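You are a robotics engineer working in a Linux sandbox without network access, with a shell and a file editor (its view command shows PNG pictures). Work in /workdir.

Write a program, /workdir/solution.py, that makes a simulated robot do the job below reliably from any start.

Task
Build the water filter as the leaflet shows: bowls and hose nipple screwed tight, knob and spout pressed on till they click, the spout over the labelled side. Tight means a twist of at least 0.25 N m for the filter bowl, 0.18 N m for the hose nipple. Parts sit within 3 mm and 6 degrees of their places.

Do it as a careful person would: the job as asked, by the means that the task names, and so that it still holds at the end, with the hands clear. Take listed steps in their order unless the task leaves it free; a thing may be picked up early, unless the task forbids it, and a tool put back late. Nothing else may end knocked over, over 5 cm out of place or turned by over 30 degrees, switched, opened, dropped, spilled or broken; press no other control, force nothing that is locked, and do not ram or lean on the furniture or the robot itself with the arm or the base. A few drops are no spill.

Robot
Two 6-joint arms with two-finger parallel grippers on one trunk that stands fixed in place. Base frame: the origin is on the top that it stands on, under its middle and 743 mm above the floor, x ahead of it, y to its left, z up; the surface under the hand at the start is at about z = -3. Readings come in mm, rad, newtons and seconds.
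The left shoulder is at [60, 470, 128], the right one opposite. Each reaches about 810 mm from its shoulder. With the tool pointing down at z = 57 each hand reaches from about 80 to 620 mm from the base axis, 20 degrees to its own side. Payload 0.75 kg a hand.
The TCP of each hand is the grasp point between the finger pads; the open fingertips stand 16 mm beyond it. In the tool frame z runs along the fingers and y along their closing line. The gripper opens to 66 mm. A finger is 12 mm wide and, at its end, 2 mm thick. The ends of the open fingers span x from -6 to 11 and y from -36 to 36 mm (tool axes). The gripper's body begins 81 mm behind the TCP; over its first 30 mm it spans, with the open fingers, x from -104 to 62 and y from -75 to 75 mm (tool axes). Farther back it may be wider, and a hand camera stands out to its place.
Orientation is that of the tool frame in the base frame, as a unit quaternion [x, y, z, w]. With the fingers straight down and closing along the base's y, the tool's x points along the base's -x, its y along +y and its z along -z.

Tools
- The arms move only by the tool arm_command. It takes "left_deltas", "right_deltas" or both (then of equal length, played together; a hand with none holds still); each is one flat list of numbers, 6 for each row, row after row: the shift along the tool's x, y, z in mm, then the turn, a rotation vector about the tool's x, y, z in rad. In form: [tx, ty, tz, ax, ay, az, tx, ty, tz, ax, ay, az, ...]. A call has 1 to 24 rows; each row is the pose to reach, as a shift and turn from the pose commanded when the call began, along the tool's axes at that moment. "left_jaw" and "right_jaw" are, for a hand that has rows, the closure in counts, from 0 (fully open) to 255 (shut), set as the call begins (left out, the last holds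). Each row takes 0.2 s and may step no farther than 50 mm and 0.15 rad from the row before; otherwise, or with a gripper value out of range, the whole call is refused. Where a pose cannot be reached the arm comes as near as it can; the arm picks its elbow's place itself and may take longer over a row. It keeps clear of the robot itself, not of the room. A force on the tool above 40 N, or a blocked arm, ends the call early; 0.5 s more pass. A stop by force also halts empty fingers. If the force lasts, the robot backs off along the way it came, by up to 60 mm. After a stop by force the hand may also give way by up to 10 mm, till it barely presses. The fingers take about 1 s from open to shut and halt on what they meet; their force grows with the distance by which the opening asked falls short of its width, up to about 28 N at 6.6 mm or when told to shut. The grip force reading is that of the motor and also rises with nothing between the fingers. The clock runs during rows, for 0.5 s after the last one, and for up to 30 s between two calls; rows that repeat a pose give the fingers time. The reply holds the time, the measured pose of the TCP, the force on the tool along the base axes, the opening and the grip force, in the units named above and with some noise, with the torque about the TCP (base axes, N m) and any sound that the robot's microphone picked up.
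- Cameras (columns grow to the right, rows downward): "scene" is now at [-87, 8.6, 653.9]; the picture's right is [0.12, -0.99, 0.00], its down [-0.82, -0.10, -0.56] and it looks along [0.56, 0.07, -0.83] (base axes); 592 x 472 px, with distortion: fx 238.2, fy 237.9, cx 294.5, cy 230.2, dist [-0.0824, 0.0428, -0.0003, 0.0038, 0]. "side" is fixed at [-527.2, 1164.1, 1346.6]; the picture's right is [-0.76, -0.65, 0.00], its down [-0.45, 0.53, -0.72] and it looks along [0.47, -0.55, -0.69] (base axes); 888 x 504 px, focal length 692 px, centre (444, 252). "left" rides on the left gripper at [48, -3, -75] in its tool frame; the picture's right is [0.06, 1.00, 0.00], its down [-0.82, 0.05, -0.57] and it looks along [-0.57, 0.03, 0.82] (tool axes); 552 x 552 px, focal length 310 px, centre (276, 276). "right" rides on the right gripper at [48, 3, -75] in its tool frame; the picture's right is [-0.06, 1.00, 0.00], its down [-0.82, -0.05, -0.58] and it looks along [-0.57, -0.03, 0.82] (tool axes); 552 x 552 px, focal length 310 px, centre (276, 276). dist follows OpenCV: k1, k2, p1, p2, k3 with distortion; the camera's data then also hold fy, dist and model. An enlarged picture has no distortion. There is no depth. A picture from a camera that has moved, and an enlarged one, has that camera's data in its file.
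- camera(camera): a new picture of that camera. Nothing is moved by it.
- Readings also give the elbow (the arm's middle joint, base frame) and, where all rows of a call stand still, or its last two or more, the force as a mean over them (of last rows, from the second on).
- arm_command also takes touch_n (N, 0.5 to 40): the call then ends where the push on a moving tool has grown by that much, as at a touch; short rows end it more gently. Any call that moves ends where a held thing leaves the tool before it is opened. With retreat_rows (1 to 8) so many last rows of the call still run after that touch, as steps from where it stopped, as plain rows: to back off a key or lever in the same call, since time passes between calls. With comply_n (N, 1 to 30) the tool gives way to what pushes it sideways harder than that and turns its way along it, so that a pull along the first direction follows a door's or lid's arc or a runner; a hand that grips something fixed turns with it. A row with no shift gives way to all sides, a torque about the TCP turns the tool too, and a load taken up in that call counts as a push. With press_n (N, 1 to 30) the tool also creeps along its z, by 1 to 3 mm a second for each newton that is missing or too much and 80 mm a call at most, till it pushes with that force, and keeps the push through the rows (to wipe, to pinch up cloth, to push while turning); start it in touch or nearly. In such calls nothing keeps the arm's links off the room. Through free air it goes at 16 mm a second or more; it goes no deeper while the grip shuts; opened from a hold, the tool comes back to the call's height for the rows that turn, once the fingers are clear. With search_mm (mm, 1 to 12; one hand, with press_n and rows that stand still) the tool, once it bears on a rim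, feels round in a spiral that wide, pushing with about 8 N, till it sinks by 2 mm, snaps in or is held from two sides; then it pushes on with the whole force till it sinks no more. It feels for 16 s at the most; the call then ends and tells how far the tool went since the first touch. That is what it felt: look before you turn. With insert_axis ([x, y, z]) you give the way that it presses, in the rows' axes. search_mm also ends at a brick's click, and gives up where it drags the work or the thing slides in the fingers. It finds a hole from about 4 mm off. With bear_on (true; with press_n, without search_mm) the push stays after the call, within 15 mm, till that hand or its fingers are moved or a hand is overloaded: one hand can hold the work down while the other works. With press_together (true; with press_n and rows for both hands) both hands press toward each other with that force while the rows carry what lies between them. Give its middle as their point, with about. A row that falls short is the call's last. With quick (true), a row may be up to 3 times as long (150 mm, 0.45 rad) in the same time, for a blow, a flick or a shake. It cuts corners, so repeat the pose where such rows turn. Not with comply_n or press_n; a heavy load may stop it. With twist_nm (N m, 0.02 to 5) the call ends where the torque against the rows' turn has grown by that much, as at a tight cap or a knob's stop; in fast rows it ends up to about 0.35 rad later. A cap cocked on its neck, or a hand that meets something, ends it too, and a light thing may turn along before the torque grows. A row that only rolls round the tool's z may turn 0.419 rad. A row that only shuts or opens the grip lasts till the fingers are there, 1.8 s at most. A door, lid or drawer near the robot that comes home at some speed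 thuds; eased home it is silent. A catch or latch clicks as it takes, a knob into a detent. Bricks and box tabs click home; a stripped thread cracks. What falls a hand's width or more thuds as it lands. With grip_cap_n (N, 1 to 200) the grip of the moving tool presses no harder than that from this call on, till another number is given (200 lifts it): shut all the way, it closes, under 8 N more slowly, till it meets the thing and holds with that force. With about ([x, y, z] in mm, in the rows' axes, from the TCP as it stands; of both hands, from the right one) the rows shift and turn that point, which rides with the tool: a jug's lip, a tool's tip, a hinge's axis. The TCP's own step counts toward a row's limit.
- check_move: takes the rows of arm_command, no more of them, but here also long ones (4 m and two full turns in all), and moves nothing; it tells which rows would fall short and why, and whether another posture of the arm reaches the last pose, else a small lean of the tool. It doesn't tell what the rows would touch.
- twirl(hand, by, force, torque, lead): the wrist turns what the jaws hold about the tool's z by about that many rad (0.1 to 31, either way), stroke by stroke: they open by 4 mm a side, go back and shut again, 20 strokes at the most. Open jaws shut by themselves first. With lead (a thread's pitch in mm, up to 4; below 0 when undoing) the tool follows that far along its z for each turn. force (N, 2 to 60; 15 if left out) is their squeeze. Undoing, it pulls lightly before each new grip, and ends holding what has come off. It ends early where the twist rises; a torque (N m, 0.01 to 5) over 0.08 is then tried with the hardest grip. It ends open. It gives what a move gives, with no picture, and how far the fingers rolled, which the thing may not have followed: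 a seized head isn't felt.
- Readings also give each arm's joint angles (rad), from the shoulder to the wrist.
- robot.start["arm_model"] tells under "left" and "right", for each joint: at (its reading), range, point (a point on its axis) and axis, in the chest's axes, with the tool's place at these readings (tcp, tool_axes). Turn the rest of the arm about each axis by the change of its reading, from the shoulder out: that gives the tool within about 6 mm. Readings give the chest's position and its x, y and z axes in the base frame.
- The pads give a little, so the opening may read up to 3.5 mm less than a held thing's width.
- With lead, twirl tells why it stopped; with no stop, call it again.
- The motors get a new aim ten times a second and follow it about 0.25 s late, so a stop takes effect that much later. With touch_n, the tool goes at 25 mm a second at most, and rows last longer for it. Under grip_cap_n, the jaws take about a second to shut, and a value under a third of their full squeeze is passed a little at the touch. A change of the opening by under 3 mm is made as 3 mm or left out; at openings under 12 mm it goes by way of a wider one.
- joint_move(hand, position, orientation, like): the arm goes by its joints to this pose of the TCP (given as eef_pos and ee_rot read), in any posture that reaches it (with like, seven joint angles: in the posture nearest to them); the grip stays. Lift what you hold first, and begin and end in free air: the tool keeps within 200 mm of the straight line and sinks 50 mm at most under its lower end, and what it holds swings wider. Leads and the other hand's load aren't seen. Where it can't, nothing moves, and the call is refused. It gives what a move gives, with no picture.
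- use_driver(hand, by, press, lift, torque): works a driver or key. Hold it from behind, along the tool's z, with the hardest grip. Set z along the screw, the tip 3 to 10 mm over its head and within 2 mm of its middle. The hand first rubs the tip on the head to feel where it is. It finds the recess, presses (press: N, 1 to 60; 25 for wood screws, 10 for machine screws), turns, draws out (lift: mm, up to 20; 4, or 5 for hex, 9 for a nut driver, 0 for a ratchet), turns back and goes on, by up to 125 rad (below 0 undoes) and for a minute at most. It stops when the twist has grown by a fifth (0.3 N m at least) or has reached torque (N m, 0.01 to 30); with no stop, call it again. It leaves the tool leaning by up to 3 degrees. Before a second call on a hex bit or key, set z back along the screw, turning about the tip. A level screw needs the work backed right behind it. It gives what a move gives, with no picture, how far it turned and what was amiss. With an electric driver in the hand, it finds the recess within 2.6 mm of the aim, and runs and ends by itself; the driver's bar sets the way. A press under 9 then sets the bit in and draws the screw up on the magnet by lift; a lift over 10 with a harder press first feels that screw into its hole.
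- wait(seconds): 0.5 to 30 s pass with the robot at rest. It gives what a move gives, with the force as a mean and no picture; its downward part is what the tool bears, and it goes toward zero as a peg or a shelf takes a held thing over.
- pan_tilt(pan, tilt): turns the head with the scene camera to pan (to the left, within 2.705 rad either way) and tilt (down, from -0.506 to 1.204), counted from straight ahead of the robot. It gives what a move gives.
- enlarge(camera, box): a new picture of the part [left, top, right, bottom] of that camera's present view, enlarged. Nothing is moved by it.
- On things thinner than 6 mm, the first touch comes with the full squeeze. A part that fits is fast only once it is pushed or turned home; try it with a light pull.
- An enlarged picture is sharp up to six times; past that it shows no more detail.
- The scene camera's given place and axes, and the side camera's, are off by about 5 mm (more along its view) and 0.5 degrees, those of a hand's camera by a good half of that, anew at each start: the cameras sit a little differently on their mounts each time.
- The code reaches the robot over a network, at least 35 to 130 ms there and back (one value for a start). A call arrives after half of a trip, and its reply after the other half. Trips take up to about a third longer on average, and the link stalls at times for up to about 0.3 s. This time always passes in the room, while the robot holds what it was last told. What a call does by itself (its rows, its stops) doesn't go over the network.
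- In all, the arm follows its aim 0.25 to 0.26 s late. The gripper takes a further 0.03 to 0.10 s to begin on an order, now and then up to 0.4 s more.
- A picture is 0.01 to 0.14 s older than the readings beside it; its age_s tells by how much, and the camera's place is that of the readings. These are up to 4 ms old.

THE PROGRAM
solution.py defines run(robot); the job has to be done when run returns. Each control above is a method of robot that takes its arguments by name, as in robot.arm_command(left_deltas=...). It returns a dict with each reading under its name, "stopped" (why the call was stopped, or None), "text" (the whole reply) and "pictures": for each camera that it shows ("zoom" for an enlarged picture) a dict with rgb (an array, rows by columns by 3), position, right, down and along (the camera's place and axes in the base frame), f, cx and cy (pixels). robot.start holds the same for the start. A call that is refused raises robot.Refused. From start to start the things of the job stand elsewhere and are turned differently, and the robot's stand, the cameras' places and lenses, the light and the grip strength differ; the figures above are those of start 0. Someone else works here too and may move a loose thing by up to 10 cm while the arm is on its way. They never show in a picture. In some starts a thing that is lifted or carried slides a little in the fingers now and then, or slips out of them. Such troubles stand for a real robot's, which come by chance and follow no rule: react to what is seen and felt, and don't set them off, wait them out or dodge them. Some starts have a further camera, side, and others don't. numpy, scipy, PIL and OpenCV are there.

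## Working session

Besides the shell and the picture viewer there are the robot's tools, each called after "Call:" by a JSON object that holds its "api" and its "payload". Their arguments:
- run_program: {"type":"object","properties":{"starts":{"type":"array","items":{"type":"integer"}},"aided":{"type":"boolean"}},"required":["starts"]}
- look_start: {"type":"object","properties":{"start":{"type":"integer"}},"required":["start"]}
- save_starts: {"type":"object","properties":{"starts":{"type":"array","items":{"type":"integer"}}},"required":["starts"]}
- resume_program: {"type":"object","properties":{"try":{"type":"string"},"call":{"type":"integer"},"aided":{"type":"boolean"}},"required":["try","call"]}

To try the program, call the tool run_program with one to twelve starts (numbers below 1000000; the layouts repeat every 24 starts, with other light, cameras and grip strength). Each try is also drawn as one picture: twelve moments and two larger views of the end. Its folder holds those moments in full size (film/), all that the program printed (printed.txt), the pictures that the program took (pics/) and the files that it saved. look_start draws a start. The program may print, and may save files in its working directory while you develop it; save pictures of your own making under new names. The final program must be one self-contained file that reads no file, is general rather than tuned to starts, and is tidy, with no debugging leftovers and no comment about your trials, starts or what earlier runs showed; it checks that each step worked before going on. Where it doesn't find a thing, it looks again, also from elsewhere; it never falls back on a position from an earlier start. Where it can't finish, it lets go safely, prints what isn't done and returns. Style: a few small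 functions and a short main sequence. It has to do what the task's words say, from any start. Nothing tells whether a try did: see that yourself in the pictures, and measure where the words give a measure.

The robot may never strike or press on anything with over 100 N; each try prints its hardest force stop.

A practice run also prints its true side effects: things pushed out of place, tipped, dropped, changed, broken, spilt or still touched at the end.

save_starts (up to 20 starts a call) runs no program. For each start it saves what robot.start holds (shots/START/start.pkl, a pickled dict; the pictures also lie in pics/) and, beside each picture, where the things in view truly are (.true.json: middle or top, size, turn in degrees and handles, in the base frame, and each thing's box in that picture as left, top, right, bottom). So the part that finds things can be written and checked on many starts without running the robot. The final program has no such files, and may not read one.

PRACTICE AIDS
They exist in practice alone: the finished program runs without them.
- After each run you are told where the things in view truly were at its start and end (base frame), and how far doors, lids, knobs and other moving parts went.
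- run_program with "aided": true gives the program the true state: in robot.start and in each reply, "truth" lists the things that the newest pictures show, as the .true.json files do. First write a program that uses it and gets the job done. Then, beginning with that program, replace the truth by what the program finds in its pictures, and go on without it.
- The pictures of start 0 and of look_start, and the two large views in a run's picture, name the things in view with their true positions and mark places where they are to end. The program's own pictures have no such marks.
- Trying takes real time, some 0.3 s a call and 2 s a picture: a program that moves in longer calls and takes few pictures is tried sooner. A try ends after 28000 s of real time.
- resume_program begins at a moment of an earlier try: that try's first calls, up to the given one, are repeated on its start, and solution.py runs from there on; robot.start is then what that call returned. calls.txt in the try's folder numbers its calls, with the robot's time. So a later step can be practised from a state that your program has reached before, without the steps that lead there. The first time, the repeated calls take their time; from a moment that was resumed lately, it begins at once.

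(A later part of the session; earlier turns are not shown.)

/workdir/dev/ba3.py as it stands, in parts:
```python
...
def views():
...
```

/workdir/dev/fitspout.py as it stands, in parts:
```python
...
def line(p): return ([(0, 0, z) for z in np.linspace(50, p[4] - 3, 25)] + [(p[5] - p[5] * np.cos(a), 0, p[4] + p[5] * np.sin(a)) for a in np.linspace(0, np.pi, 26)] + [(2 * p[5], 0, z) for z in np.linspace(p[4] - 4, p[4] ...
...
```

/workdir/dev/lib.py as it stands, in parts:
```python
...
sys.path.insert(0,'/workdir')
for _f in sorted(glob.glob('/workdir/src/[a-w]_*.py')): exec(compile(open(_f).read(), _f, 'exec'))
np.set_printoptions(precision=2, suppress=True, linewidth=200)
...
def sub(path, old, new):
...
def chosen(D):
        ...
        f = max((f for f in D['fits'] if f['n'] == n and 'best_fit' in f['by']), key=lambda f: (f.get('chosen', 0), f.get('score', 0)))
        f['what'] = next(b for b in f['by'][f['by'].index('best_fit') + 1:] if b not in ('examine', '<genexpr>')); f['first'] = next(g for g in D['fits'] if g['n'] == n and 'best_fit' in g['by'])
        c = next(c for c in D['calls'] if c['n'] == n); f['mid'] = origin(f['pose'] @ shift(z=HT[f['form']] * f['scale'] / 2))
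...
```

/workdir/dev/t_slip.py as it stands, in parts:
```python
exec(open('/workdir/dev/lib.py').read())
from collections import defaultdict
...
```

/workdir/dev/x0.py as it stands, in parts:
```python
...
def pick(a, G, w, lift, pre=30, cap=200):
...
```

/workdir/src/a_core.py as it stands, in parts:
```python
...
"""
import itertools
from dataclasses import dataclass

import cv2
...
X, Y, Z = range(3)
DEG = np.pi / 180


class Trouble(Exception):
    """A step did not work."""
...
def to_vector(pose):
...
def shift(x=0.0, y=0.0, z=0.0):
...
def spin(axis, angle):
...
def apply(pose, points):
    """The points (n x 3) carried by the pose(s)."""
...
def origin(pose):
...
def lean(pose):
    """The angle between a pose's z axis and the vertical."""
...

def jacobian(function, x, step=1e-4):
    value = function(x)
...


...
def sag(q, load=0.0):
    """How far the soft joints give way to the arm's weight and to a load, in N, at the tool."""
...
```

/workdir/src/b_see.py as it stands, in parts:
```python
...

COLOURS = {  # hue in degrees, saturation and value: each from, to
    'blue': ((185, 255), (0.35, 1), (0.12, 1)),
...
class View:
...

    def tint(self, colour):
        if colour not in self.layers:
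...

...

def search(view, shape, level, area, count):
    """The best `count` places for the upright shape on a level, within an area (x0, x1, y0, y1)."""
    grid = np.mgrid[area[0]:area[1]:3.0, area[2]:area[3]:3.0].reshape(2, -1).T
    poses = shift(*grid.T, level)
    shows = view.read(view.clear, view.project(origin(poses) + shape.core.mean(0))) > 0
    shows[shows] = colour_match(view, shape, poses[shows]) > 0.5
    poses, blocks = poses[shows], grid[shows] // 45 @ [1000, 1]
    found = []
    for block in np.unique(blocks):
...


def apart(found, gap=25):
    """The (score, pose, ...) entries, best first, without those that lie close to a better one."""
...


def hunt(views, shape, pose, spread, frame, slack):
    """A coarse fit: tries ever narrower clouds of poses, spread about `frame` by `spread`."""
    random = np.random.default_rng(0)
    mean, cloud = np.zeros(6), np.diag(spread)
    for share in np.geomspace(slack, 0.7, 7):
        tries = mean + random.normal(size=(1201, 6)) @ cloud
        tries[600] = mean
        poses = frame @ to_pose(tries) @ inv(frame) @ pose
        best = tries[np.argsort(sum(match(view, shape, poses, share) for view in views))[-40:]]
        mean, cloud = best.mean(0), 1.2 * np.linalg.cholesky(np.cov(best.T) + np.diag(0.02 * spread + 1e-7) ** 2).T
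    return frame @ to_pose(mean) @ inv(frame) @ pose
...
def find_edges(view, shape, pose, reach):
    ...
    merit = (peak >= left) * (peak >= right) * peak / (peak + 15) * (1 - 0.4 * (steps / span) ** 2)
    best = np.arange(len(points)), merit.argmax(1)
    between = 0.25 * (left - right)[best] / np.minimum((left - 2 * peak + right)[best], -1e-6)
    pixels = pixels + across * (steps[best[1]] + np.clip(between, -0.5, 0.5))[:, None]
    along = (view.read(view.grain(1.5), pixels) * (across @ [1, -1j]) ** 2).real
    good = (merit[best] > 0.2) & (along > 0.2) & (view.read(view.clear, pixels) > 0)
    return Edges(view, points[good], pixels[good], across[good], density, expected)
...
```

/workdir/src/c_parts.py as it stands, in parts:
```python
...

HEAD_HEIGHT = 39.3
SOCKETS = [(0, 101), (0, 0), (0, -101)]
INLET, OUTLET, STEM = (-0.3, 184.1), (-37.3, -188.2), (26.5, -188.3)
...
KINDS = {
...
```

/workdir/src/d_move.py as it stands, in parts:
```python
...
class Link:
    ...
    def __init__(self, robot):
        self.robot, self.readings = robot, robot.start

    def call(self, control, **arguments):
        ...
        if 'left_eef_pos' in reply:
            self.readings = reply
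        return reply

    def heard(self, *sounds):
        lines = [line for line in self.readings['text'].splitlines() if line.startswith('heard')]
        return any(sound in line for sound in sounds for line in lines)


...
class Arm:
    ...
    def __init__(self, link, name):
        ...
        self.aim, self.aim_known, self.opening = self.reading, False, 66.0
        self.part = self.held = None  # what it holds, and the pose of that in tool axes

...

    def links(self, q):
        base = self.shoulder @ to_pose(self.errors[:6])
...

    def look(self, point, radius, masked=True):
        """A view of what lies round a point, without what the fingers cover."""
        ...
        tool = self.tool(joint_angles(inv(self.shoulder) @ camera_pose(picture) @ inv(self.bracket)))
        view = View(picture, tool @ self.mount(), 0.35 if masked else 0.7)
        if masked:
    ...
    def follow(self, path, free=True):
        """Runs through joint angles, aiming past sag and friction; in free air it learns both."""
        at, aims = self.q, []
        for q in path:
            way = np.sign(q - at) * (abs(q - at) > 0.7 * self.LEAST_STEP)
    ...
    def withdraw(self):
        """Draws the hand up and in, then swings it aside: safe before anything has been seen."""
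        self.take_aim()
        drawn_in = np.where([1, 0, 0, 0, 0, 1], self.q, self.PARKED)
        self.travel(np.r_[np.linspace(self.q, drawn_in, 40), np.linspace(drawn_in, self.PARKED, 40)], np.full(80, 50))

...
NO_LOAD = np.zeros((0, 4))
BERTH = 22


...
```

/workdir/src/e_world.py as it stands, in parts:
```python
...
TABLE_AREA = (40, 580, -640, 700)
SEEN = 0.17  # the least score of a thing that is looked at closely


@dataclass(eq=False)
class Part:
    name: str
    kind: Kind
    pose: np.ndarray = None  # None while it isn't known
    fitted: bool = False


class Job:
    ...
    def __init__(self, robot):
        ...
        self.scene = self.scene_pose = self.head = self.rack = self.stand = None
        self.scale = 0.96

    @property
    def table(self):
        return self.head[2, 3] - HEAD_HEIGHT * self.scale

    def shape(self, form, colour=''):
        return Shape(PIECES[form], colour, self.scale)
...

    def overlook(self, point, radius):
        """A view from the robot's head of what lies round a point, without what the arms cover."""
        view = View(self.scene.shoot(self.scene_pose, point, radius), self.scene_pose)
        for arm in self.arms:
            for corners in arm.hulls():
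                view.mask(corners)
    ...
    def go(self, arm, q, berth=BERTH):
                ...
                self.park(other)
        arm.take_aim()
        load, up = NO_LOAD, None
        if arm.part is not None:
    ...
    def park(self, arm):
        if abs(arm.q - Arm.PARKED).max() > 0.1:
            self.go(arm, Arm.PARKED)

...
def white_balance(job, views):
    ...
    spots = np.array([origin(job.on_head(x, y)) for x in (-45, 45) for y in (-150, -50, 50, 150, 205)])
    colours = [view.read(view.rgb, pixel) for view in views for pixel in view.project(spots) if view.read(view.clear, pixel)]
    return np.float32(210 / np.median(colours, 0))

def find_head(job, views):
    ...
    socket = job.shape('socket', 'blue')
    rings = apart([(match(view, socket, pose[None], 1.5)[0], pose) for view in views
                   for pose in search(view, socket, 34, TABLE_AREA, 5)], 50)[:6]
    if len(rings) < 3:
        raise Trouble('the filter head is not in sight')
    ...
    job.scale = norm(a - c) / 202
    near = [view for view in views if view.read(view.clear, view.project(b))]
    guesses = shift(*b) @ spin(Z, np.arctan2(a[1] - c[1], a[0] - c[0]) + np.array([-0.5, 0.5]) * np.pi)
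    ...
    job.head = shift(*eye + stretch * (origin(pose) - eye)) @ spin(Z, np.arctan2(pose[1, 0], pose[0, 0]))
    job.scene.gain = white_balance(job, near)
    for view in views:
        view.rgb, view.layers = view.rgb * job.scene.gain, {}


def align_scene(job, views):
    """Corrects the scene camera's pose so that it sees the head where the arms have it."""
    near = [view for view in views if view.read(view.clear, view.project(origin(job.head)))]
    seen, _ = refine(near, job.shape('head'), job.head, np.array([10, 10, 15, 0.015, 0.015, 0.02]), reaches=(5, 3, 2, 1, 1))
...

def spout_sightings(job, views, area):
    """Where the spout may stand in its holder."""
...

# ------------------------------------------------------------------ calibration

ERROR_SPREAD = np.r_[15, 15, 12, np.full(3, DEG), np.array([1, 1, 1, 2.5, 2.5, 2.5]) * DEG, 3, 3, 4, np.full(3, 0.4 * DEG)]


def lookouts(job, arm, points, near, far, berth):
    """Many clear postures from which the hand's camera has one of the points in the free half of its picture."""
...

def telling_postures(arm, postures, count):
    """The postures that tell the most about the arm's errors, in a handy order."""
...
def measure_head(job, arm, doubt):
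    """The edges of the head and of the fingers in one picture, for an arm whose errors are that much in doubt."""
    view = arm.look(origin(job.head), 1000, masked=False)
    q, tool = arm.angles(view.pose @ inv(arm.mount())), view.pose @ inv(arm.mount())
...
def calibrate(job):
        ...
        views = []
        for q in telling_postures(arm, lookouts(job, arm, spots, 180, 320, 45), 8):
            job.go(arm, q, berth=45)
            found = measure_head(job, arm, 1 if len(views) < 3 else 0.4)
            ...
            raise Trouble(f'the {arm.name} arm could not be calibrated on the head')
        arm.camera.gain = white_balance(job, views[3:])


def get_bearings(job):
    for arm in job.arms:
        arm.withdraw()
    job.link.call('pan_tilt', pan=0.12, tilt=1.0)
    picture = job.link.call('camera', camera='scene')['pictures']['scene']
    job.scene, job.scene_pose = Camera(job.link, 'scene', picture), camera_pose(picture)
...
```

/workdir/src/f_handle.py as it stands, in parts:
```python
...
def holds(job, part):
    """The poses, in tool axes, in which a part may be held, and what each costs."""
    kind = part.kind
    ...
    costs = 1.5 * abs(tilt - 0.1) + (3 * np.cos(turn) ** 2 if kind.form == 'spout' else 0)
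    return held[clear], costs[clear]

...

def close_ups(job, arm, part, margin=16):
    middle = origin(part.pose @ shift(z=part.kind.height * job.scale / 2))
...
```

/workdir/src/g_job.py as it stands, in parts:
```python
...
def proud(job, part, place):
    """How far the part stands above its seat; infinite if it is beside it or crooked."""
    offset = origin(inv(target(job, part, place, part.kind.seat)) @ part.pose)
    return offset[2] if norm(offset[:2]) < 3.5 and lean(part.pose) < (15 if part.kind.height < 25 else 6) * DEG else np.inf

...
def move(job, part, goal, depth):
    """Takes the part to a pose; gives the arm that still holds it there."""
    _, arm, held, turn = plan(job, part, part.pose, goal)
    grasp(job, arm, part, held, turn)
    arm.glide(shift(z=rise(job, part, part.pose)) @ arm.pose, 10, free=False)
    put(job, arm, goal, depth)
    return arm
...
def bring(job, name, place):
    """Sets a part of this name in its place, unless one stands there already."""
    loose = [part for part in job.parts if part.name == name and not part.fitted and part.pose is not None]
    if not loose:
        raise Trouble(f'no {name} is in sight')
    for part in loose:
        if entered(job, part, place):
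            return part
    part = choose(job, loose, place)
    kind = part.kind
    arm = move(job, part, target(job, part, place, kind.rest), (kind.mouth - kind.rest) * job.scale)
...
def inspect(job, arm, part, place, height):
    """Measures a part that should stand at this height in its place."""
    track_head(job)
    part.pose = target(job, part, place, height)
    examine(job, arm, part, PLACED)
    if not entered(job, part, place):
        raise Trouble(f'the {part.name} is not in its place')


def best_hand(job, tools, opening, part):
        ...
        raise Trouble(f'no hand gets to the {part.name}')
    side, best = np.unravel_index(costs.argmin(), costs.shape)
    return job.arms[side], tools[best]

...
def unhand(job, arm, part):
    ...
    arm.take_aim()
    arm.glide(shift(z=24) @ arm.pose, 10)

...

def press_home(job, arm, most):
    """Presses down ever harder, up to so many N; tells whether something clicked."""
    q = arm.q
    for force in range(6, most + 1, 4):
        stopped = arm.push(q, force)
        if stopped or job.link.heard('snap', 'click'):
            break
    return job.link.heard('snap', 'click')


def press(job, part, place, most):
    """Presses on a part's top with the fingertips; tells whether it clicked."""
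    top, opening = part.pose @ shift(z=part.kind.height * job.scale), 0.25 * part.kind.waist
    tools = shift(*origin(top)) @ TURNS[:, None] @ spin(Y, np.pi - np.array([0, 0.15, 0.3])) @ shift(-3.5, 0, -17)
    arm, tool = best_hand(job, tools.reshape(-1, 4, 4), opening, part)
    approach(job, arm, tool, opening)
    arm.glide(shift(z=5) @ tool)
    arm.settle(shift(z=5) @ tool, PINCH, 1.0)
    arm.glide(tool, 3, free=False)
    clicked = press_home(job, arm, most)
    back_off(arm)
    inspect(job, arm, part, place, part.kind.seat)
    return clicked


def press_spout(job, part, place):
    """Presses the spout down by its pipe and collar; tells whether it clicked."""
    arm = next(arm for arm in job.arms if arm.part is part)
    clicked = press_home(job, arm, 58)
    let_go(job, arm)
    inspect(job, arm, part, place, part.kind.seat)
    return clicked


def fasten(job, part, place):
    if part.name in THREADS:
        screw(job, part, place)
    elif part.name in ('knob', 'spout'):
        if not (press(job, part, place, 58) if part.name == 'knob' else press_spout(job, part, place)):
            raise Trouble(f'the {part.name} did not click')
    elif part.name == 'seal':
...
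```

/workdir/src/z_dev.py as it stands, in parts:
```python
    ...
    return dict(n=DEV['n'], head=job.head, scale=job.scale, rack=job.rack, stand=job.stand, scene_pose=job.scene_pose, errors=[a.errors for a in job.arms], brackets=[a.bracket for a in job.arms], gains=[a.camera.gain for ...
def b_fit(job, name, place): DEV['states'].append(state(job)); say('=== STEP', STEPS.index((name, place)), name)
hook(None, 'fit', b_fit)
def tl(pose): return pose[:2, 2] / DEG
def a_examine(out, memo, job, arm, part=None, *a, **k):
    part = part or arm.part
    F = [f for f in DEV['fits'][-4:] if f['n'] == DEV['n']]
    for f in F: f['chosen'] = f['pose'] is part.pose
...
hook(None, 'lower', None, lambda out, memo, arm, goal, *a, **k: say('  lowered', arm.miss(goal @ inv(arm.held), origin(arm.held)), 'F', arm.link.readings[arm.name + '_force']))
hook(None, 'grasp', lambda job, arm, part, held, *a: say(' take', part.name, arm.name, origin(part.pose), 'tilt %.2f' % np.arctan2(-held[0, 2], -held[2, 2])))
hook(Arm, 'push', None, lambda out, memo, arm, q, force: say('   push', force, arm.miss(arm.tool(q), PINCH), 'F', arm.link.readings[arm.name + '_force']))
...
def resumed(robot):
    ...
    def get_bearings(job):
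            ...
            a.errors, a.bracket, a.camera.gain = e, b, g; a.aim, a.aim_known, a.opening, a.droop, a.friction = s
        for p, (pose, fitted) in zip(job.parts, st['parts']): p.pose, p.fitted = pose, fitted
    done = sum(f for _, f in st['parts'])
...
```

View /workdir/tmp/s.png

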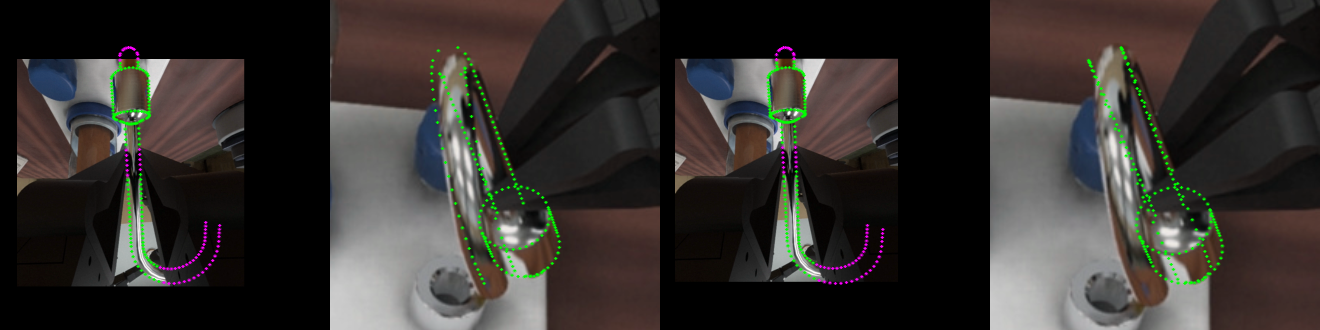

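```bash
cd /workdir && cp -r src src_run020 && python - <<'E'
exec(open('dev/lib.py').read())
# ---- core
sub('a_', "DEG = np.pi / 180\n", "DEG = np.pi / 180\nRANDOM = np.random.default_rng(0)\n")
sub('a_', '''def jacobian(function, x, step=1e-4):''', '''def best(entries):
    """The one of some (score, ...) entries that has the highest score."""
    return max(entries, key=lambda entry: entry[0])


def jacobian(function, x, step=1e-4):''')
# ---- see
sub('b_', '''def search(view, shape, level, area, count):
    """The best `count` places for the upright shape on a level, within an area (x0, x1, y0, y1)."""
    grid = np.mgrid[area[0]:area[1]:3.0, area[2]:area[3]:3.0].reshape(2, -1).T
    poses = shift(*grid.T, level)
    shows = view.read(view.clear, view.project(origin(poses) + shape.core.mean(0))) > 0
    shows[shows] = colour_match(view, shape, poses[shows]) > 0.5
    poses, blocks = poses[shows], grid[shows] // 45 @ [1000, 1]
''', '''def search(view, shape, pose, count):
    """The best `count` places on the table's area to which the shape may be slid from a pose."""
    grid = TABLE_GRID[view.read(view.clear, view.project(TABLE_GRID + apply(pose, shape.core).mean(0))) > 0]
    poses = shift(*grid.T) @ pose
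    tinted = colour_match(view, shape, poses) > 0.5
    poses, blocks = poses[tinted], grid[tinted] // 45 @ [1000, 1, 0]
''')
sub('b_', '''COLOURS = {  # hue''', '''TABLE_GRID = np.mgrid[40:580:3.0, -640:700:3.0, 0:1].reshape(3, -1).T
COLOURS = {  # hue''')
sub('b_', '''    random = np.random.default_rng(0)
    mean, cloud = np.zeros(6), np.diag(spread)
    for share in np.geomspace(slack, 0.7, 7):
        tries = mean + random.normal(size=(1201, 6)) @ cloud''', '''    mean, cloud = np.zeros(6), np.diag(spread)
    for share in np.geomspace(slack, 0.7, 7):
        tries = mean + RANDOM.normal(size=(1201, 6)) @ cloud''')
sub('b_', '''        best = tries[np.argsort(sum(match(view, shape, poses, share) for view in views))[-40:]]
        mean, cloud = best.mean(0), 1.2 * np.linalg.cholesky(np.cov(best.T) + np.diag(0.02 * spread + 1e-7) ** 2).T''', '''        kept = tries[np.argsort(sum(match(view, shape, poses, share) for view in views))[-40:]]
        mean, cloud = kept.mean(0), 1.2 * np.linalg.cholesky(np.cov(kept.T) + np.diag(0.02 * spread + 1e-7) ** 2).T''')
sub('b_', '''    best = np.arange(len(points)), merit.argmax(1)
    between = 0.25 * (left - right)[best] / np.minimum((left - 2 * peak + right)[best], -1e-6)
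    pixels = pixels + across * (steps[best[1]] + np.clip(between, -0.5, 0.5))[:, None]''', '''    pick = np.arange(len(points)), merit.argmax(1)
    between = 0.25 * (left - right)[pick] / np.minimum((left - 2 * peak + right)[pick], -1e-6)
    pixels = pixels + across * (steps[pick[1]] + np.clip(between, -0.5, 0.5))[:, None]''')
sub('b_', "(merit[best] > 0.2)", "(merit[pick] > 0.2)")
# ---- parts
sub('c_', '''

@dataclass
class Kind:''', '''
FALLEN = {  # how a part that has fallen over lies
    'sieve': [shift(z=6.3) @ spin(Y, 76 * DEG), shift(z=17.7) @ spin(Y, 119 * DEG)],
    'nipple': [shift(z=15.7) @ spin(Y, 90 * DEG)],
    'seal': [],
    'cartridge': [shift(z=22.2) @ spin(Y, 90 * DEG)],
    'plug': [shift(z=4.9) @ spin(Y, 48 * DEG), shift(z=20.9) @ spin(Y, 126 * DEG)],
    'bowl': [shift(z=33) @ spin(Y, 90 * DEG)],
    'knob': [shift(z=15.7) @ spin(Y, 90 * DEG)],
    'spout': [shift(z=14.9) @ spin(X, side * 93.3 * DEG) for side in (1, -1)],
}


@dataclass
class Kind:''')
# ---- move
sub('d_', '''        self.robot, self.readings = robot, robot.start
''', '''        self.robot, self.readings, self.clicked = robot, robot.start, False
''')
sub('d_', '''            self.readings = reply
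        return reply

    def heard(self, *sounds):
        lines = [line for line in self.readings['text'].splitlines() if line.startswith('heard')]
        return any(sound in line for sound in sounds for line in lines)
''', '''            self.readings = reply
        self.clicked |= bool(re.search('^heard.*(snap|click)', reply['text'], re.MULTILINE))
        return reply
''')
sub('a_', "import itertools\n", "import itertools\nimport re\n")
sub('d_', '''        at, aims = self.q, []
''', '''        self.take_aim()
        at, aims = self.q, []
''')
sub('d_', '''        self.take_aim()
        drawn_in =''', '''        drawn_in =''')
sub('d_', '''    random = np.random.default_rng(0)
    between = ends[0] + np.clip(random.uniform(-0.5, 1.5, (300, 1)), 0, 1) * (ends[1] - ends[0])
    aside = random.normal(size=(2, 300)) * random.uniform(0, 100, 300)
    high = arm.angles(shift(*aside, random.uniform(10, 280, 300)) @ arm.tool(between))''', '''    between = ends[0] + np.clip(RANDOM.uniform(-0.5, 1.5, (300, 1)), 0, 1) * (ends[1] - ends[0])
    aside = RANDOM.normal(size=(2, 300)) * RANDOM.uniform(0, 100, 300)
    high = arm.angles(shift(*aside, RANDOM.uniform(10, 280, 300)) @ arm.tool(between))''')
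sub('d_', '''    def links(self, q):''', '''    @property
    def parked(self):
        return abs(self.q - self.PARKED).max() < 0.1

    def links(self, q):''')
E
grep -n "TABLE_AREA\|random\|key=lambda\|heard" src/[e-g]_*.py
```

```text
src/e_world.py:4:TABLE_AREA = (40, 580, -640, 700)
src/e_world.py:141:                   for pose in search(view, socket, 34, TABLE_AREA, 5)], 50)[:6]
src/e_world.py:145:                  key=lambda row: norm(row[0] + row[2] - 2 * row[1]) + abs(norm(row[0] - row[2]) - 194) / 2)
src/e_world.py:150:                       for guess in guesses), key=lambda fit: fit[1])
src/e_world.py:180:            score, head = max((score, head), sighting([view], shape, guess, spread), key=lambda fit: fit[0])
src/e_world.py:197:        view = max(views, key=lambda view: view.read(view.clear, view.project(
src/e_world.py:199:        pose = max(pose @ spin(Z, np.arange(36) * 10 * DEG), key=lambda turned: match(view, stand, turned[None], 3)[0])
src/e_world.py:215:def take_stock(job, views, area=TABLE_AREA):
src/e_world.py:223:            part = min(like, key=lambda part: 40 if part.pose is None else norm(origin(part.pose - pose)))
src/e_world.py:242:    random = np.random.default_rng(1)
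src/e_world.py:243:    yaw, tilt, roll, distance = random.uniform([-np.pi, 0, -np.pi, near], [np.pi, 0.7, np.pi, far], (1500, 4)).T
src/e_world.py:244:    q = arm.angles(shift(*random.choice(points, 1500).T) @ spin(Z, yaw) @ spin(Y, np.pi - tilt) @ spin(Z, roll)
src/e_world.py:264:    return sorted(postures[chosen], key=lambda q: q[5])
src/f_handle.py:62:    return min(plans, key=lambda entry: entry[0])
src/f_handle.py:91:    return max((sighting(views, shape, guess, doubt, frame) for guess in guesses), key=lambda fit: fit[0])
src/g_job.py:18:        pose[:2, 3] = min(tops, key=lambda top: norm(top - origin(pose)))[:2]
src/g_job.py:48:    cost, part, spot = min(ways, key=lambda way: way[0])
src/g_job.py:162:    arm = min(job.arms, key=lambda arm: norm(origin(arm.shoulder - part.pose)))
src/g_job.py:180:        if stopped or job.link.heard('snap', 'click'):
src/g_job.py:182:    return job.link.heard('snap', 'click')
src/g_job.py:230:    put(job, arm, min(spots, key=lambda spot: easiest(job, arm, part, spot, arm.held[None], 35)[0][0]), 0)
```

```bash
cd /workdir && python - <<'E'
exec(open('dev/lib.py').read().replace("for _f in sorted(glob.glob('/workdir/src/[a-w]_*.py'))","for _f in sorted(glob.glob('/workdir/src/[a-d]_*.py'))"))
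s=open('src/b_see.py').read()
a=s.index('def search('); b=s.index('def apart(')
s=s[:a]+'''def search(view, shape, pose, count, slack=1.5):
    """The best `count` scores and poses for the shape, slid from a pose to all places over the table."""
    grid = TABLE_GRID[view.shows(TABLE_GRID + apply(pose, shape.core).mean(0))]
    poses = shift(*grid.T) @ pose
    tinted = colour_match(view, shape, poses) > 0.5
    poses, blocks = poses[tinted], grid[tinted] // 45 @ [1000, 1, 0]
    found = []
    for block in np.unique(blocks):
        scores = match(view, shape, poses[blocks == block], slack)
        found.append((scores.max(), poses[blocks == block][scores.argmax()]))
    return [(score, pose) for score, pose in apart(found)[:count] if score > 0.15]


'''+s[b:]
open('src/b_see.py','w').write(s)
sub('b_','''    def tint(self, colour):''','''    def shows(self, points):
        return self.read(self.clear, self.project(points)) > 0

    def tint(self, colour):''')
sub('e_','TABLE_AREA = (40, 580, -640, 700)\n','')
sub('e_','''        self.scale = 0.96
''','''        self.scale, self.setbacks = 0.96, 0
''')
sub('e_','''    def overlook(self, point, radius):
        """A view from the robot's head of what lies round a point, without what the arms cover."""
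        view = View(self.scene.shoot(self.scene_pose, point, radius), self.scene_pose)
        for arm in self.arms:
''','''    def middle(self, part):
        return origin(part.pose @ shift(z=part.kind.height * self.scale / 2))

    def nearest_arm(self, point):
        return min(self.arms, key=lambda arm: norm(origin(arm.shoulder) - point))

    def overlook(self, point, radius, masked=True):
        """A view from the robot's head of what lies round a point, without what the arms cover."""
        view = View(self.scene.shoot(self.scene_pose, point, radius), self.scene_pose)
        for arm in self.arms if masked else ():
''')
sub('e_','''        if abs(arm.q - Arm.PARKED).max() > 0.1:
''','''        if not arm.parked:
''')
sub('e_','''        arm.take_aim()
        load, up''','''        load, up''')
sub('e_','''    colours = [view.read(view.rgb, pixel) for view in views for pixel in view.project(spots) if view.read(view.clear, pixel)]
''','''    colours = np.vstack([view.read(view.rgb, view.project(spots[view.shows(spots)])) for view in views])
''')
sub('e_','''    rings = apart([(match(view, socket, pose[None], 1.5)[0], pose) for view in views
                   for pose in search(view, socket, 34, TABLE_AREA, 5)], 50)[:6]
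''','''    rings = apart([ring for view in views for ring in search(view, socket, shift(z=34), 5)], 50)[:6]
''')
sub('e_',"if view.read(view.clear, view.project(b))]","if view.shows(b)]")
sub('e_',"if view.read(view.clear, view.project(origin(job.head)))]","if view.shows(origin(job.head))]")
sub('e_','''    job.scene.gain = white_balance(job, near)
    for view in views:
        view.rgb, view.layers = view.rgb * job.scene.gain, {}
''','''    job.scene.gain = white_balance(job, near)
    for view in views:
        view.rgb, view.layers = view.rgb * job.scene.gain, {}
''')
sub('e_',"arm.camera.gain = white_balance(job, views[3:])","arm.camera.gain = arm.camera.gain * white_balance(job, views[3:])")
sub('e_',"max((score, head), sighting([view], shape, guess, spread), key=lambda fit: fit[0])","best([(score, head), sighting([view], shape, guess, spread)])")
s=open('src/e_world.py').read()
a=s.index('def spout_sightings('); b=s.index('# ------------------------------------------------------------------ calibration')
s=s[:a]+'''def in_stand(job, views):
    """Scores and poses of what looks like the spout in its stand."""
    post, stand = job.shape('post'), job.shape('stand')
    rest = shift(z=job.table + STAND_HEIGHT * job.scale)
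    spread = np.array([2, 2, 0, 0.002, 0.002, 0.1])
    around = 60 * circle(12) + np.outer(np.arange(12) % 2, [0, 0, 170])
    for _, pose in apart([found for view in views for found in search(view, post, rest, 3)])[:8]:
        _, view = best((view.shows(origin(pose) + around).sum(), view) for view in views)
        _, pose = best((match(view, stand, turned[None], 3)[0], turned) for turned in pose @ HEADINGS)
        yield sighting([view], stand, hunt([view], stand, pose, spread, pose, 3), spread)


def standing(job, views, kind):
    """Scores and poses of what looks like a part of this kind, upright on the table or in its holder."""
    if kind.form == 'spout':
        yield from in_stand(job, views)
        return
    shape = job.shape(kind.form, kind.colour)
    for view, height in itertools.product(views, (0, RACK_HEIGHT) if kind.form == 'seal' else (0,)):
        for _, pose in search(view, shape, shift(z=job.table + height * job.scale), kind.count + 2):
            score, pose = sighting([view], shape, pose, [3, 3, 0.05, 0.001, 0.001, 0])
            racked = job.rack is None or (abs(origin(inv(job.rack) @ pose)) < [125, 40, 10]).all()
            yield score * (1.2 if height and racked else 1), pose


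def fallen(job, views, kind):
    """Scores and poses of what looks like a part of this kind that has fallen on the table or on the head."""
    shape = job.shape(kind.form, kind.colour)
    rests = [np.eye(4)] + [heading @ shift(z=(job.scale - 1) * rest[2, 3]) @ rest
                           for rest in FALLEN[kind.form] for heading in HEADINGS]
    found = [(score, pose, view) for view, rest, height in itertools.product(views, rests, (0, PLATE_HEIGHT))
             for score, pose in search(view, shape, shift(z=job.table + height * job.scale) @ rest, 4, 3)
             if job.over_head(pose @ shift(z=kind.height / 2)) == (height > 0)]
    known = [(np.inf, part.pose, None) for part in job.parts if part.kind is kind and part.pose is not None]
    for _, pose, view in apart(known + found)[len(known):][:12]:
        spread = np.array([3, 3, 0.5, 0.01, 0.01, 0.08])
        middle = shift(*origin(pose @ shift(z=kind.height / 2)))
        yield sighting([view], shape, hunt([view], shape, pose, spread, middle, 3), spread, middle)


def take_stock(job, views, lost=()):
    """Finds the loose parts in the views, those named as lost in any pose; one that isn't seen keeps its place."""
    loose = [part for part in job.parts if part.pose is None
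             or not job.over_head(part.pose) and any(view.shows(origin(part.pose)) for view in views)]
    seen = [(score / KINDS[name].usual, pose, name) for name in sorted({part.name for part in loose})
            for score, pose in standing(job, views, KINDS[name]) if job.plate().distance(origin(pose)) > 5]
    seen += [(score / KINDS[name].usual, pose, name) for name in lost for score, pose in fallen(job, views, KINDS[name])]
    for score, pose, name in apart(seen):
        like = [part for part in loose if part.name == name]
        if like and score > 0.52:
            part = min(like, key=lambda part: 40 if part.pose is None else norm(origin(part.pose - pose)))
            loose.remove(part)
            part.pose = pose
            if name == 'spout' and lean(pose) < 0.1:
                job.stand, part.pose = pose, pose @ SPOUT_LEAN
    racked = [origin(part.pose) for part in job.parts if part.name == 'seal' and part.pose is not None
              and not job.over_head(part.pose) and part.pose[2, 3] > job.table + 8]
    if len(racked) == 3:
        along = np.linalg.svd(racked - np.mean(racked, 0))[2][0]
        job.rack = shift(*np.mean(racked, 0)) @ spin(Z, np.arctan2(along[1], along[0]))


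def lookouts(job, arm, points, near, far):
    """Many clear postures from which the hand's camera has one of the points in the free half of its picture."""
    yaw, tilt, roll, distance = RANDOM.uniform([-np.pi, 0, -np.pi, near], [np.pi, 0.7, np.pi, far], (1500, 4)).T
    q = arm.angles(shift(*RANDOM.choice(points, 1500).T) @ spin(Z, yaw) @ spin(Y, np.pi - tilt) @ spin(Z, roll)
                   @ shift(0.25 * distance - 48, 0, 75 - 0.97 * distance))
    q = q[reachable(q) & (q[:, 2] > 0.6) & (q[:, 4] > 0.6)]
    return q[clearances(arm, q, 66, job.solids()).min(1) > WIDE_BERTH]


def turn_to(job, point, near, far):
    """Brings a hand to where it sees a point from some clear side; gives its arm, if there is such a side."""
    arm = job.nearest_arm(point)
    postures = lookouts(job, arm, point[None], near, far)[:8]
    if not len(postures):
        return None
    arm.opening = 66
    job.go(arm, min(postures, key=lambda q: norm(q - arm.q)), WIDE_BERTH)
    return arm


def look_around(job):
    """Takes stock anew; while a part is lost, the hands' cameras join the search."""
    def lost():
        return sorted({part.name for part in job.parts if part.pose is None})

    track_head(job)
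    take_stock(job, table_views(job), lost())
    for y, x in itertools.product((100, 300, 500, -100, -300, -500), (430, 230)):
        point = np.array([x, y, job.table])
        arm = turn_to(job, point, 260, 330) if lost() else None
        if arm is not None:
            take_stock(job, [arm.look(point, 170, least=0.7)], lost())


'''+s[b:]
a=s.index('def lookouts(job, arm, points, near, far, berth)'); b=s.index('def telling_postures')
s=s[:a]+s[b:]
open('src/e_world.py','w').write(s)
sub('e_',"lookouts(job, arm, spots, 180, 320, 45)","lookouts(job, arm, spots, 180, 320)")
sub('e_',"job.go(arm, q, berth=45)","job.go(arm, q, WIDE_BERTH)")
sub('d_',"BERTH = 22\n","BERTH, WIDE_BERTH = 22, 45\n")
sub('e_',"SEEN = 0.17 ","HEADINGS = spin(Z, np.arange(36) * 10 * DEG)\nSEEN = 0.17 ")
sub('c_',"HEAD_HEIGHT = 39.3\n","HEAD_HEIGHT, PLATE_HEIGHT = 39.3, 38.6  # over the table\n")
sub('d_','''    def look(self, point, radius, masked=True):''','''    def look(self, point, radius, masked=True, least=0.35):''')
sub('d_',"tool @ self.mount(), 0.35 if masked else 0.7)","tool @ self.mount(), least)")
sub('e_',"arm.look(origin(job.head), 1000, masked=False)","arm.look(origin(job.head), 1000, masked=False, least=0.7)")
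sub('e_','''    job.link.call('pan_tilt', pan=0.12, tilt=1.0)
''','''    pan, tilt = GAZES[job.setbacks % len(GAZES)]
    job.link.call('pan_tilt', pan=pan, tilt=tilt)
''')
sub('e_','''def get_bearings(job):
''','''def get_bearings(job):
    """Finds the head, calibrates on it and finds the parts."""
''')
sub('e_','''ERROR_SPREAD = ''','''GAZES = [(0.12, 1.0), (-0.1, 1.05), (0.3, 0.9)]  # pan and tilt, one for each attempt
ERROR_SPREAD = ''')
E
```

```text
(no output)
```

```bash
cd /workdir && python - <<'E'
exec(open('dev/lib.py').read())
sub('e_','''    pose: np.ndarray = None  # None while it isn't known
    fitted: bool = False
''','''    pose: np.ndarray = None  # where it was last seen
    lost: bool = True
    fitted: bool = False
''')
sub('e_',"if part.kind is kind and part.pose is not None]","if part.kind is kind and not part.lost]")
sub('e_','''if part.pose is None
             or not job''','''if part.lost
             or not job''')
sub('e_',"40 if part.pose is None else","40 if part.lost else")
sub('e_','''            part.pose = pose
            if name ==''','''            part.pose, part.lost = pose, False
            if name ==''')
sub('e_',"part.name == 'seal' and part.pose is not None","part.name == 'seal' and not part.lost")
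sub('e_',"for part in job.parts if part.pose is None})","for part in job.parts if part.lost})")
sub('d_',"self.part = self.held = None  # what it holds, and the pose of that in tool axes","self.part = self.held = self.source = None  # what it holds, its pose in tool axes, and where it was")
sub('d_','''    @property
    def twist(self):''','''    @property
    def force(self):
        return norm(self.link.readings[self.name + '_force'])

    @property
    def twist(self):''')
# ---- handle
sub('f_',"    return held[clear], costs[clear]","    costs += 0.4 * job.setbacks * RANDOM.random(len(costs))\n    return held[clear], costs[clear]")
sub('f_','in which a part may be held, and what each costs."""','in which a part may be held, and what each costs; setbacks vary the choice."""')
s=open('src/f_handle.py').read()
a=s.index('def close_ups(')
s=s[:a]+'''def close_ups(job, arm, part):
    middle, size = job.middle(part), job.scale * (part.kind.radius + 0.4 * part.kind.height) + 16
    views = [arm.look(middle, size)]
    if part.name == 'spout' or job.over_head(part.pose):
        views.append(job.overlook(middle, 1.4 * size, masked=part.name != 'spout'))
    for view in views:
        view.blockers = job.blockers(part)
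    return views


def best_fit(job, part, views, doubt, frame):
    """The score and pose of the part in the views, where its pose is known within `doubt` about `frame`."""
    shape = job.shape(part.kind.form, part.kind.colour)
    if part.name == 'spout' or lean(part.pose) > 0.5:
        doubt = doubt + [0, 0, 0.3, 0.005, 0.005, 0.008] * doubt[:1] + [0, 0, 0, 0, 0, 0.03]
    guesses = [part.pose, hunt(views, shape, part.pose, doubt, frame, max(doubt[0], 2))]
    return best(sighting(views, shape, guess, doubt, frame) for guess in guesses)


def examine(job, arm, part, doubt):
    """Measures the pose of a part that isn't carried; tells whether it is there."""
    score, pose = best_fit(job, part, close_ups(job, arm, part), doubt, shift(*origin(part.pose)))
    part.lost = score < SEEN
    if not part.lost:
        part.pose = pose
    return not part.lost


def check_place(job, arm, part, doubt):
    if not examine(job, arm, part, doubt):
        raise Trouble(f'the {part.name} is not where it was')


def in_grip(job, arm, part):
    waist = part.kind.waist * job.scale
    return abs(arm.gap + 1 - waist) < 2.3 + 0.05 * waist


def check_grip(job, arm, part):
    if not in_grip(job, arm, part):
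        raise Trouble(f'the {part.name} is not in the hand')


def swung_fit(job, part, views, pinch):
    """The score and pose of a part that may have swung or slid far between the fingers."""
    shape, found = job.shape(part.kind.form, part.kind.colour), []
    slides = shift(*np.mgrid[-15:16:1.5, 0:1, -27:28:1.5].reshape(3, -1))
    for swing in spin(Y, np.arange(-54, 55, 3) * DEG):
        poses = pinch @ swing @ slides @ inv(pinch) @ part.pose
        scores = sum(match(view, shape, poses, 1.5) for view in views)
        found.append((scores.max(), poses[scores.argmax()]))
    return best(sighting(views, shape, pose, SLIPPED, pinch) for _, pose in apart(found, 0)[:5])


def check_hold(job, arm):
    """Measures how the part sits in the hand; tells how far its foot has slipped."""
    part, before = arm.part, arm.held
    check_grip(job, arm, part)
    part.pose = arm.pose @ arm.held
    pinch = arm.pose @ shift(*PINCH) @ spin(Y, np.arctan2(arm.held[0, 2], arm.held[2, 2]))
    views = close_ups(job, arm, part)
    fits = [best_fit(job, part, views, doubt, pinch) for doubt in (HELD, SLIPPED)]
    if best(fits)[0] < 0.45:
        fits.append(swung_fit(job, part, views, pinch))
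    _, score, part.pose = best((weight * score, score, pose) for weight, (score, pose) in zip((1, 0.76, 0.6), fits))
    if score < SEEN:
        raise Trouble(f'the {part.name} has shifted in the hand')
    arm.held = inv(arm.pose) @ part.pose
    return norm(origin(arm.held - before))


def approach(job, arm, tool, opening):
    """Brings the empty hand to hover behind a pose."""
    arm.opening = opening
    job.go(arm, arm.within_reach(tool @ shift(z=-HOVER)))


def grasp(job, part, goal):
    """Takes hold of a part in the way that suits its goal; gives the arm."""
    cost, arm, held, turn = plan(job, part, part.pose, goal)
    if not np.isfinite(cost):
        raise Trouble(f'no hand gets to the {part.name}')
    hand, short = turn @ inv(held), shift(z=-min(part.kind.height - part.kind.floor + 8, 24))
    approach(job, arm, part.pose @ hand, max(jaw_room(job, part), 40))
    check_place(job, arm, part, STANDING)
    arm.opening = jaw_room(job, part)
    arm.glide(part.pose @ hand @ short, 10)
    check_place(job, arm, part, STANDING / 2)
    tool = part.pose @ hand
    arm.settle(tool @ short, PINCH, 1.2, 2)
    arm.glide(tool, 8, free=False)
    if norm(arm.miss(tool, PINCH)) > 7:
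        raise Trouble(f'the fingers do not get round the {part.name}')
    arm.settle(tool, PINCH, 0.9, 0.9)
    arm.grip(0)
    check_grip(job, arm, part)
    check_place(job, arm, part, STANDING / 4)
    arm.part, arm.held, arm.source = part, inv(arm.pose) @ part.pose, part.pose
    return arm


def lift(job, arm):
    arm.glide(shift(z=rise(job, arm.part, arm.pose @ arm.held)) @ arm.pose, 10, free=False)


def carry(job, arm, goals):
    """Carries the held part to over the first goal that it can be put on; gives that, turned as suits the arm."""
    for goal in goals:
        height = rise(job, arm.part, goal)
        (cost,), (turn,) = easiest(job, arm, arm.part, goal, arm.held[None], height)
        if np.isfinite(cost):
            job.go(arm, arm.angles(shift(z=height) @ goal @ turn @ inv(arm.held)))
            return goal @ turn
    raise Trouble(f'the {arm.part.name} cannot be put down as it is held')


def line_up(job, arm, goal, height):
    """Holds the part so high over its goal; gives the goal as it now is."""
    if job.over_head(goal):
        goal = track_head(job) @ goal
    tool = shift(z=height) @ goal @ inv(arm.held)
    arm.glide(tool, 12)
    arm.settle(tool, origin(arm.held), 0.7)
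    return goal


def lower(arm, goal, height):
    """Lowers the held part onto a pose from so far above it, until it bears; tells how far above it stopped."""
    tip, seated = origin(arm.held), goal @ inv(arm.held)
    give = arm.pose[2, 3] - arm.tool(arm.q + sag(arm.q, 2.5) - sag(arm.q))[2, 3]
    for up in np.linspace(height, -0.5, int(height / 3) + 2)[1:]:
        arm.nudge(shift(z=up) @ seated, tip, free=False)
        if arm.miss(seated, tip)[2] > up + 1.2 + give:
            break
    return arm.miss(seated, tip)[2]


def insert(arm, goal, depth):
    """Lowers the held part from just above its mouth, pushing harder the deeper it gets; tells whether it is in."""
    short = lower(arm, goal, depth + 3)
    for force in np.arange(4, arm.part.kind.force + 1, 4):
        if 0.8 < short < depth - force / 8:
            arm.push(arm.angles(shift(z=-min(short, 3)) @ arm.pose), force)
            short = arm.miss(goal @ inv(arm.held), origin(arm.held))[2]
    return short < max(2, 0.55 * depth)


def put(job, arm, goal, depth):
    """Carries the held part over its goal and brings it down; it has little play on the last `depth` of the way."""
    part, height = arm.part, rise(job, arm.part, goal)
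    for _ in range(3):
        goal = carry(job, arm, [goal])
        if check_hold(job, arm) < 5:
            break
    for stop in (height - 6, depth + 12) if height > depth + 50 else ():
        goal = line_up(job, arm, goal, stop)
        check_hold(job, arm)
    for _ in range(6):
        goal = line_up(job, arm, goal, depth + 3)
        if insert(arm, goal, depth):
            part.pose = goal
            return
        arm.glide(shift(z=depth + 9) @ goal @ inv(arm.held), 6, free=False)
        check_hold(job, arm)
    raise Trouble(f'the {part.name} does not go in')


def back_off(arm):
    tool = arm.pose
    arm.glide(tool @ shift(z=-HOVER / 2), 10, free=False)
    arm.opening = max(arm.opening, 40)
    arm.glide(tool @ shift(z=-HOVER))


def let_go(job, arm):
    arm.follow([arm.q], free=False)
    arm.part.pose = arm.pose @ arm.held
    arm.grip(jaw_room(job, arm.part))
    arm.part = None
    back_off(arm)


def put_back(job, arm):
    """Frees a hand of its part: that stays where it has gone into the head, and else goes back where it was."""
    part, pose = arm.part, arm.pose @ arm.held
    arm.grip(0)
    if arm.gap < 0.7:
        arm.part, part.pose, part.lost = None, None, True
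        return
    if not job.over_head(pose) or pose[2, 3] > job.on_head(0, 0, part.kind.mouth)[2, 3]:
        if job.over_head(pose):
            lift(job, arm)
        spot = carry(job, arm, [*arm.source @ TURNS[::3], *free_spots(job, part, origin(pose))])
        lower(arm, line_up(job, arm, spot, 25), 25)
    let_go(job, arm)


def clear_hands(job):
    """Empties both hands and parks them."""
    for arm in job.arms:
        if arm.part is not None:
            put_back(job, arm)
        if not arm.parked:
            arm.grip(max(arm.opening, arm.gap + 10))
            job.park(arm)
'''
open('src/f_handle.py','w').write(s)
# ---- job
sub('g_','''    offset = origin(inv(target(job, part, place, part.kind.seat)) @ part.pose)
    return''','''    offset = job.middle(part) - origin(target(job, part, place, part.kind.seat + part.kind.height / 2))
    return''')
sub('g_','''    _, arm, held, turn = plan(job, part, part.pose, goal)
    grasp(job, arm, part, held, turn)
    arm.glide(shift(z=rise(job, part, part.pose)) @ arm.pose, 10, free=False)
''','''    arm = grasp(job, part, goal)
    lift(job, arm)
''')
sub('g_','''    loose = [part for part in job.parts if part.name == name and not part.fitted and part.pose is not None]
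    if not loose:
        raise Trouble(f'no {name} is in sight')
    for part in loose:
        if entered(job, part, place):
            return part
    part = choose(job, loose, place)
''','''    loose = [part for part in job.parts if part.name == name and not part.fitted and not part.lost]
    if not loose:
        raise Trouble(f'no {name} is in sight')
    for part in loose:
        if entered(job, part, place):
            return part
    part = choose(job, [part for part in loose if job.over_head(part.pose)] or loose, place)
''')
sub('g_','''    """Measures a part that should stand at this height in its place."""
    track_head(job)
    part.pose = target(job, part, place, height)
    examine(job, arm, part, PLACED)
    if not entered(job, part, place):
        raise Trouble(f'the {part.name} is not in its place')
''','''    """Measures a part that should stand at this height in its place; in doubt, also from other sides."""
    track_head(job)
    for width in (1, 2, 5):
        part.pose = target(job, part, place, height)
        if width > 1:
            arm = turn_to(job, job.middle(part), 150, 260) or arm
        if examine(job, arm, part, width * PLACED) and entered(job, part, place):
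            return
    raise Trouble(f'the {part.name} is not in its place')
''')
sub('g_','''    side, best = np.unravel_index(costs.argmin(), costs.shape)
    return job.arms[side], tools[best]''','''    side, pick = np.unravel_index(costs.argmin(), costs.shape)
    return job.arms[side], tools[pick]''')
sub('g_','''    arm.take_aim()
    arm.glide(shift(z=24)''','''    arm.glide(shift(z=24)''')
sub('g_',"    arm = min(job.arms, key=lambda arm: norm(origin(arm.shoulder - part.pose)))\n    twist = 0\n","    arm, twist = job.nearest_arm(origin(part.pose)), 0\n")
s=open('src/g_job.py').read()
a=s.index('def press_home(')
s=s[:a]+'''def press_home(job, arm, most):
    """Presses down ever harder, up to so many N or until something clicks."""
    q = arm.q
    for force in range(6, most + 1, 4):
        if job.link.clicked or arm.push(q, force) or arm.force > 35:
            return


def press(job, part, place, most):
    """Presses on a part's top with the fingertips."""
    top, opening = part.pose @ shift(z=part.kind.height * job.scale), 0.25 * part.kind.waist
    tools = shift(*origin(top)) @ TURNS[:, None] @ spin(Y, np.pi - np.array([0, 0.15, 0.3])) @ shift(-3.5, 0, -17)
    arm, tool = best_hand(job, tools.reshape(-1, 4, 4), opening, part)
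    approach(job, arm, tool, opening)
    arm.glide(shift(z=5) @ tool)
    arm.settle(shift(z=5) @ tool, PINCH, 1.0)
    arm.glide(tool, 3, free=False)
    press_home(job, arm, most)
    back_off(arm)
    inspect(job, arm, part, place, part.kind.seat)


def press_spout(job, part, place):
    """Presses the spout down by its pipe; the fingers may first slide down to its collar."""
    arm = next((arm for arm in job.arms if arm.part is part), None) or grasp(job, part, part.pose)
    for _ in range(3):
        press_home(job, arm, 58)
    let_go(job, arm)
    inspect(job, arm, part, place, part.kind.seat)
    if abs(to_vector(inv(target(job, part, place, 0)) @ part.pose)[5]) > 6 * DEG:
        raise Trouble('the spout does not point over the labelled side')


def fasten(job, part, place):
    """Gets a part that stands in its place all the way home."""
    if part.name in THREADS:
        screw(job, part, place)
    elif part.name == 'spout':
        press_spout(job, part, place)
    elif part.name == 'knob':
        press(job, part, place, 58)
    elif part.name == 'seal':
        for _ in range(3):
            if proud(job, part, place) + 30 * lean(part.pose) > 1.3:
                tamp(job, part, place)
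    elif proud(job, part, place) > 1.5:
        press(job, part, place, part.kind.force + 6)
    if part.name in ('knob', 'spout') and not job.link.clicked:
        raise Trouble(f'the {part.name} did not click')
    if proud(job, part, place) > 3:
        raise Trouble(f'the {part.name} is not all the way home')
    part.fitted = True


def fit(job, name, place):
    """One step of the leaflet; after a setback, it first sees how things stand."""
    if job.setbacks:
        clear_hands(job)
        look_around(job)
    else:
        job.link.clicked = False
    fasten(job, bring(job, name, place), place)


def persist(job, step, *arguments):
    """Tries a step a few times; tells whether it worked."""
    for attempt in range(5):
        job.setbacks = attempt
        try:
            step(job, *arguments)
            return True
        except Trouble as trouble:
            print(f'Setback: {trouble}.')
    return False


def run(robot):
    job, steps = Job(robot), list(STEPS)
    if persist(job, get_bearings):
        while steps and persist(job, fit, *steps[0]):
            steps.pop(0)
        if not persist(job, clear_hands):
            print('The hands are not clear.')
    print('Not fitted: ' + ', '.join(name for name, _ in steps) if steps else 'The filter is built.')
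'''
open('src/g_job.py','w').write(s)
sub('z_',"def b_fit(job, name, place): DEV['states'].append(state(job)); say('=== STEP', STEPS.index((name, place)), name)",
"""def b_fit(job, name, place):
    DEV['step'] = STEPS.index((name, place))
    if not job.setbacks: DEV['states'].append(state(job)); say('=== STEP', DEV['step'], name)""")
sub('z_',"hook(None, 'grasp', lambda job, arm, part, held, *a: say(' take', part.name, arm.name, origin(part.pose), 'tilt %.2f' % np.arctan2(-held[0, 2], -held[2, 2])))",
"""hook(None, 'plan', None, lambda out, memo, job, part, *a: stack()[0] == 'grasp' and say(' take', part.name, out[1].name, origin(part.pose), 'lean %.0f' % (lean(part.pose) / DEG), 'cost %.1f tilt %.2f' % (out[0], np.arctan2(-out[2][0, 2], -out[2][2, 2]))))
hook(None, 'take_stock', lambda job, *a: [(p.pose, p.lost) for p in job.parts], lambda out, memo, job, views, lost=None: lost is not None and say(' STOCK', len(views), [(p.name, 'LOST') if p.lost else (p.name, origin(p.pose), round(lean(p.pose) / DEG)) for p, (pose, was) in zip(job.parts, memo) if was or norm(origin(pose - p.pose)) > 5]))
hook(None, 'check_hold', None, lambda out, memo, job, arm: out > 2.5 and say(' SLIP %.1f' % out, arm.part.name))""")
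sub('z_',"F = [f for f in DEV['fits'][-4:] if f['n'] == DEV['n']]","F = [f for f in DEV['fits'][-9:] if f['n'] == DEV['n']]")
sub('z_',"p.pose, p.fitted = pose, fitted","p.pose, p.fitted, p.lost = pose, fitted, pose is None")
s=open('dev/lib.py').read().replace("p.pose, p.fitted = pose, fitted","p.pose, p.fitted, p.lost = pose, fitted, pose is None").replace("('examine', '<genexpr>')","('examine', 'check_place', '<genexpr>', '<listcomp>')"); open('dev/lib.py','w').write(s)
E
cat dev/t_plan.py dev/t_states.py; python --version; grep -n "stack(8)" src/z_dev.py | cut -c1-80
```

```text
exec(open('/workdir/dev/lib.py').read())
def tilt(h): return np.arctan2(h[0,2]*-1, -h[2,2])
for n in map(int, sys.argv[1:]):
    job=restore(Job(FakeRobot),pickle.load(open(f'/workdir/tmp/state{n}.pkl','rb'))); t0=time.time(); out=[]
    for name,place in STEPS:
        loose = sorted((p for p in job.parts if p.name == name and not p.fitted), key=lambda p: -p.pose[1, 3])
        for part in loose:
            goal=target(job,part,place,part.kind.rest)
            c,arm,held,turn=plan(job,part,part.pose,goal)
            if np.isfinite(c): break
        out.append('%s %s%.1f t%.2f'%(name[:3],arm.name[0],c,tilt(held))+(' %s>%s'%(origin(part.pose)[:2].round(),origin(goal)[:2].round()) if c>9 else ''))
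        part.pose=target(job,part,place,part.kind.seat); part.fitted=True
    print(n,origin(job.head).round(),'%.0fs'%(time.time()-t0),' | '.join(out),flush=True)
exec(open('/workdir/dev/lib.py').read())
def state(job):
    return dict(head=job.head, scale=job.scale, rack=job.rack, stand=job.stand, scene_pose=job.scene_pose, errors=[a.errors for a in job.arms], brackets=[a.bracket for a in job.arms], gains=[a.camera.gain for a in job.arms] + [job.scene.gain], parts=[(p.pose, p.fitted) for p in job.parts])
for n in map(int, sys.argv[1:]):
    D=pickle.load(open(f'/workdir/runs/014_start{n}/tiles.pkl','rb')); V=[View(p,camera_pose(p)) for p,t in D[:8]]
    job=Job(FakeRobot); job.scene=Camera(job.link,'scene',D[0][0]); job.scene_pose=V[0].pose
    find_head(job,V); align_scene(job,V); take_stock(job,V)
    pickle.dump(state(job),open(f'/workdir/tmp/state{n}.pkl','wb'))
    print(n,[p.name for p in job.parts if p.pose is None], job.rack is not None, 'spout z', job.parts[-1].pose[2,3]-job.table, flush=True)
Python 3.13.15
38:    DEV['fits'].append(dict(n=DEV['n'], by=stack(8), views=[(v.id, v.pose, [(
```

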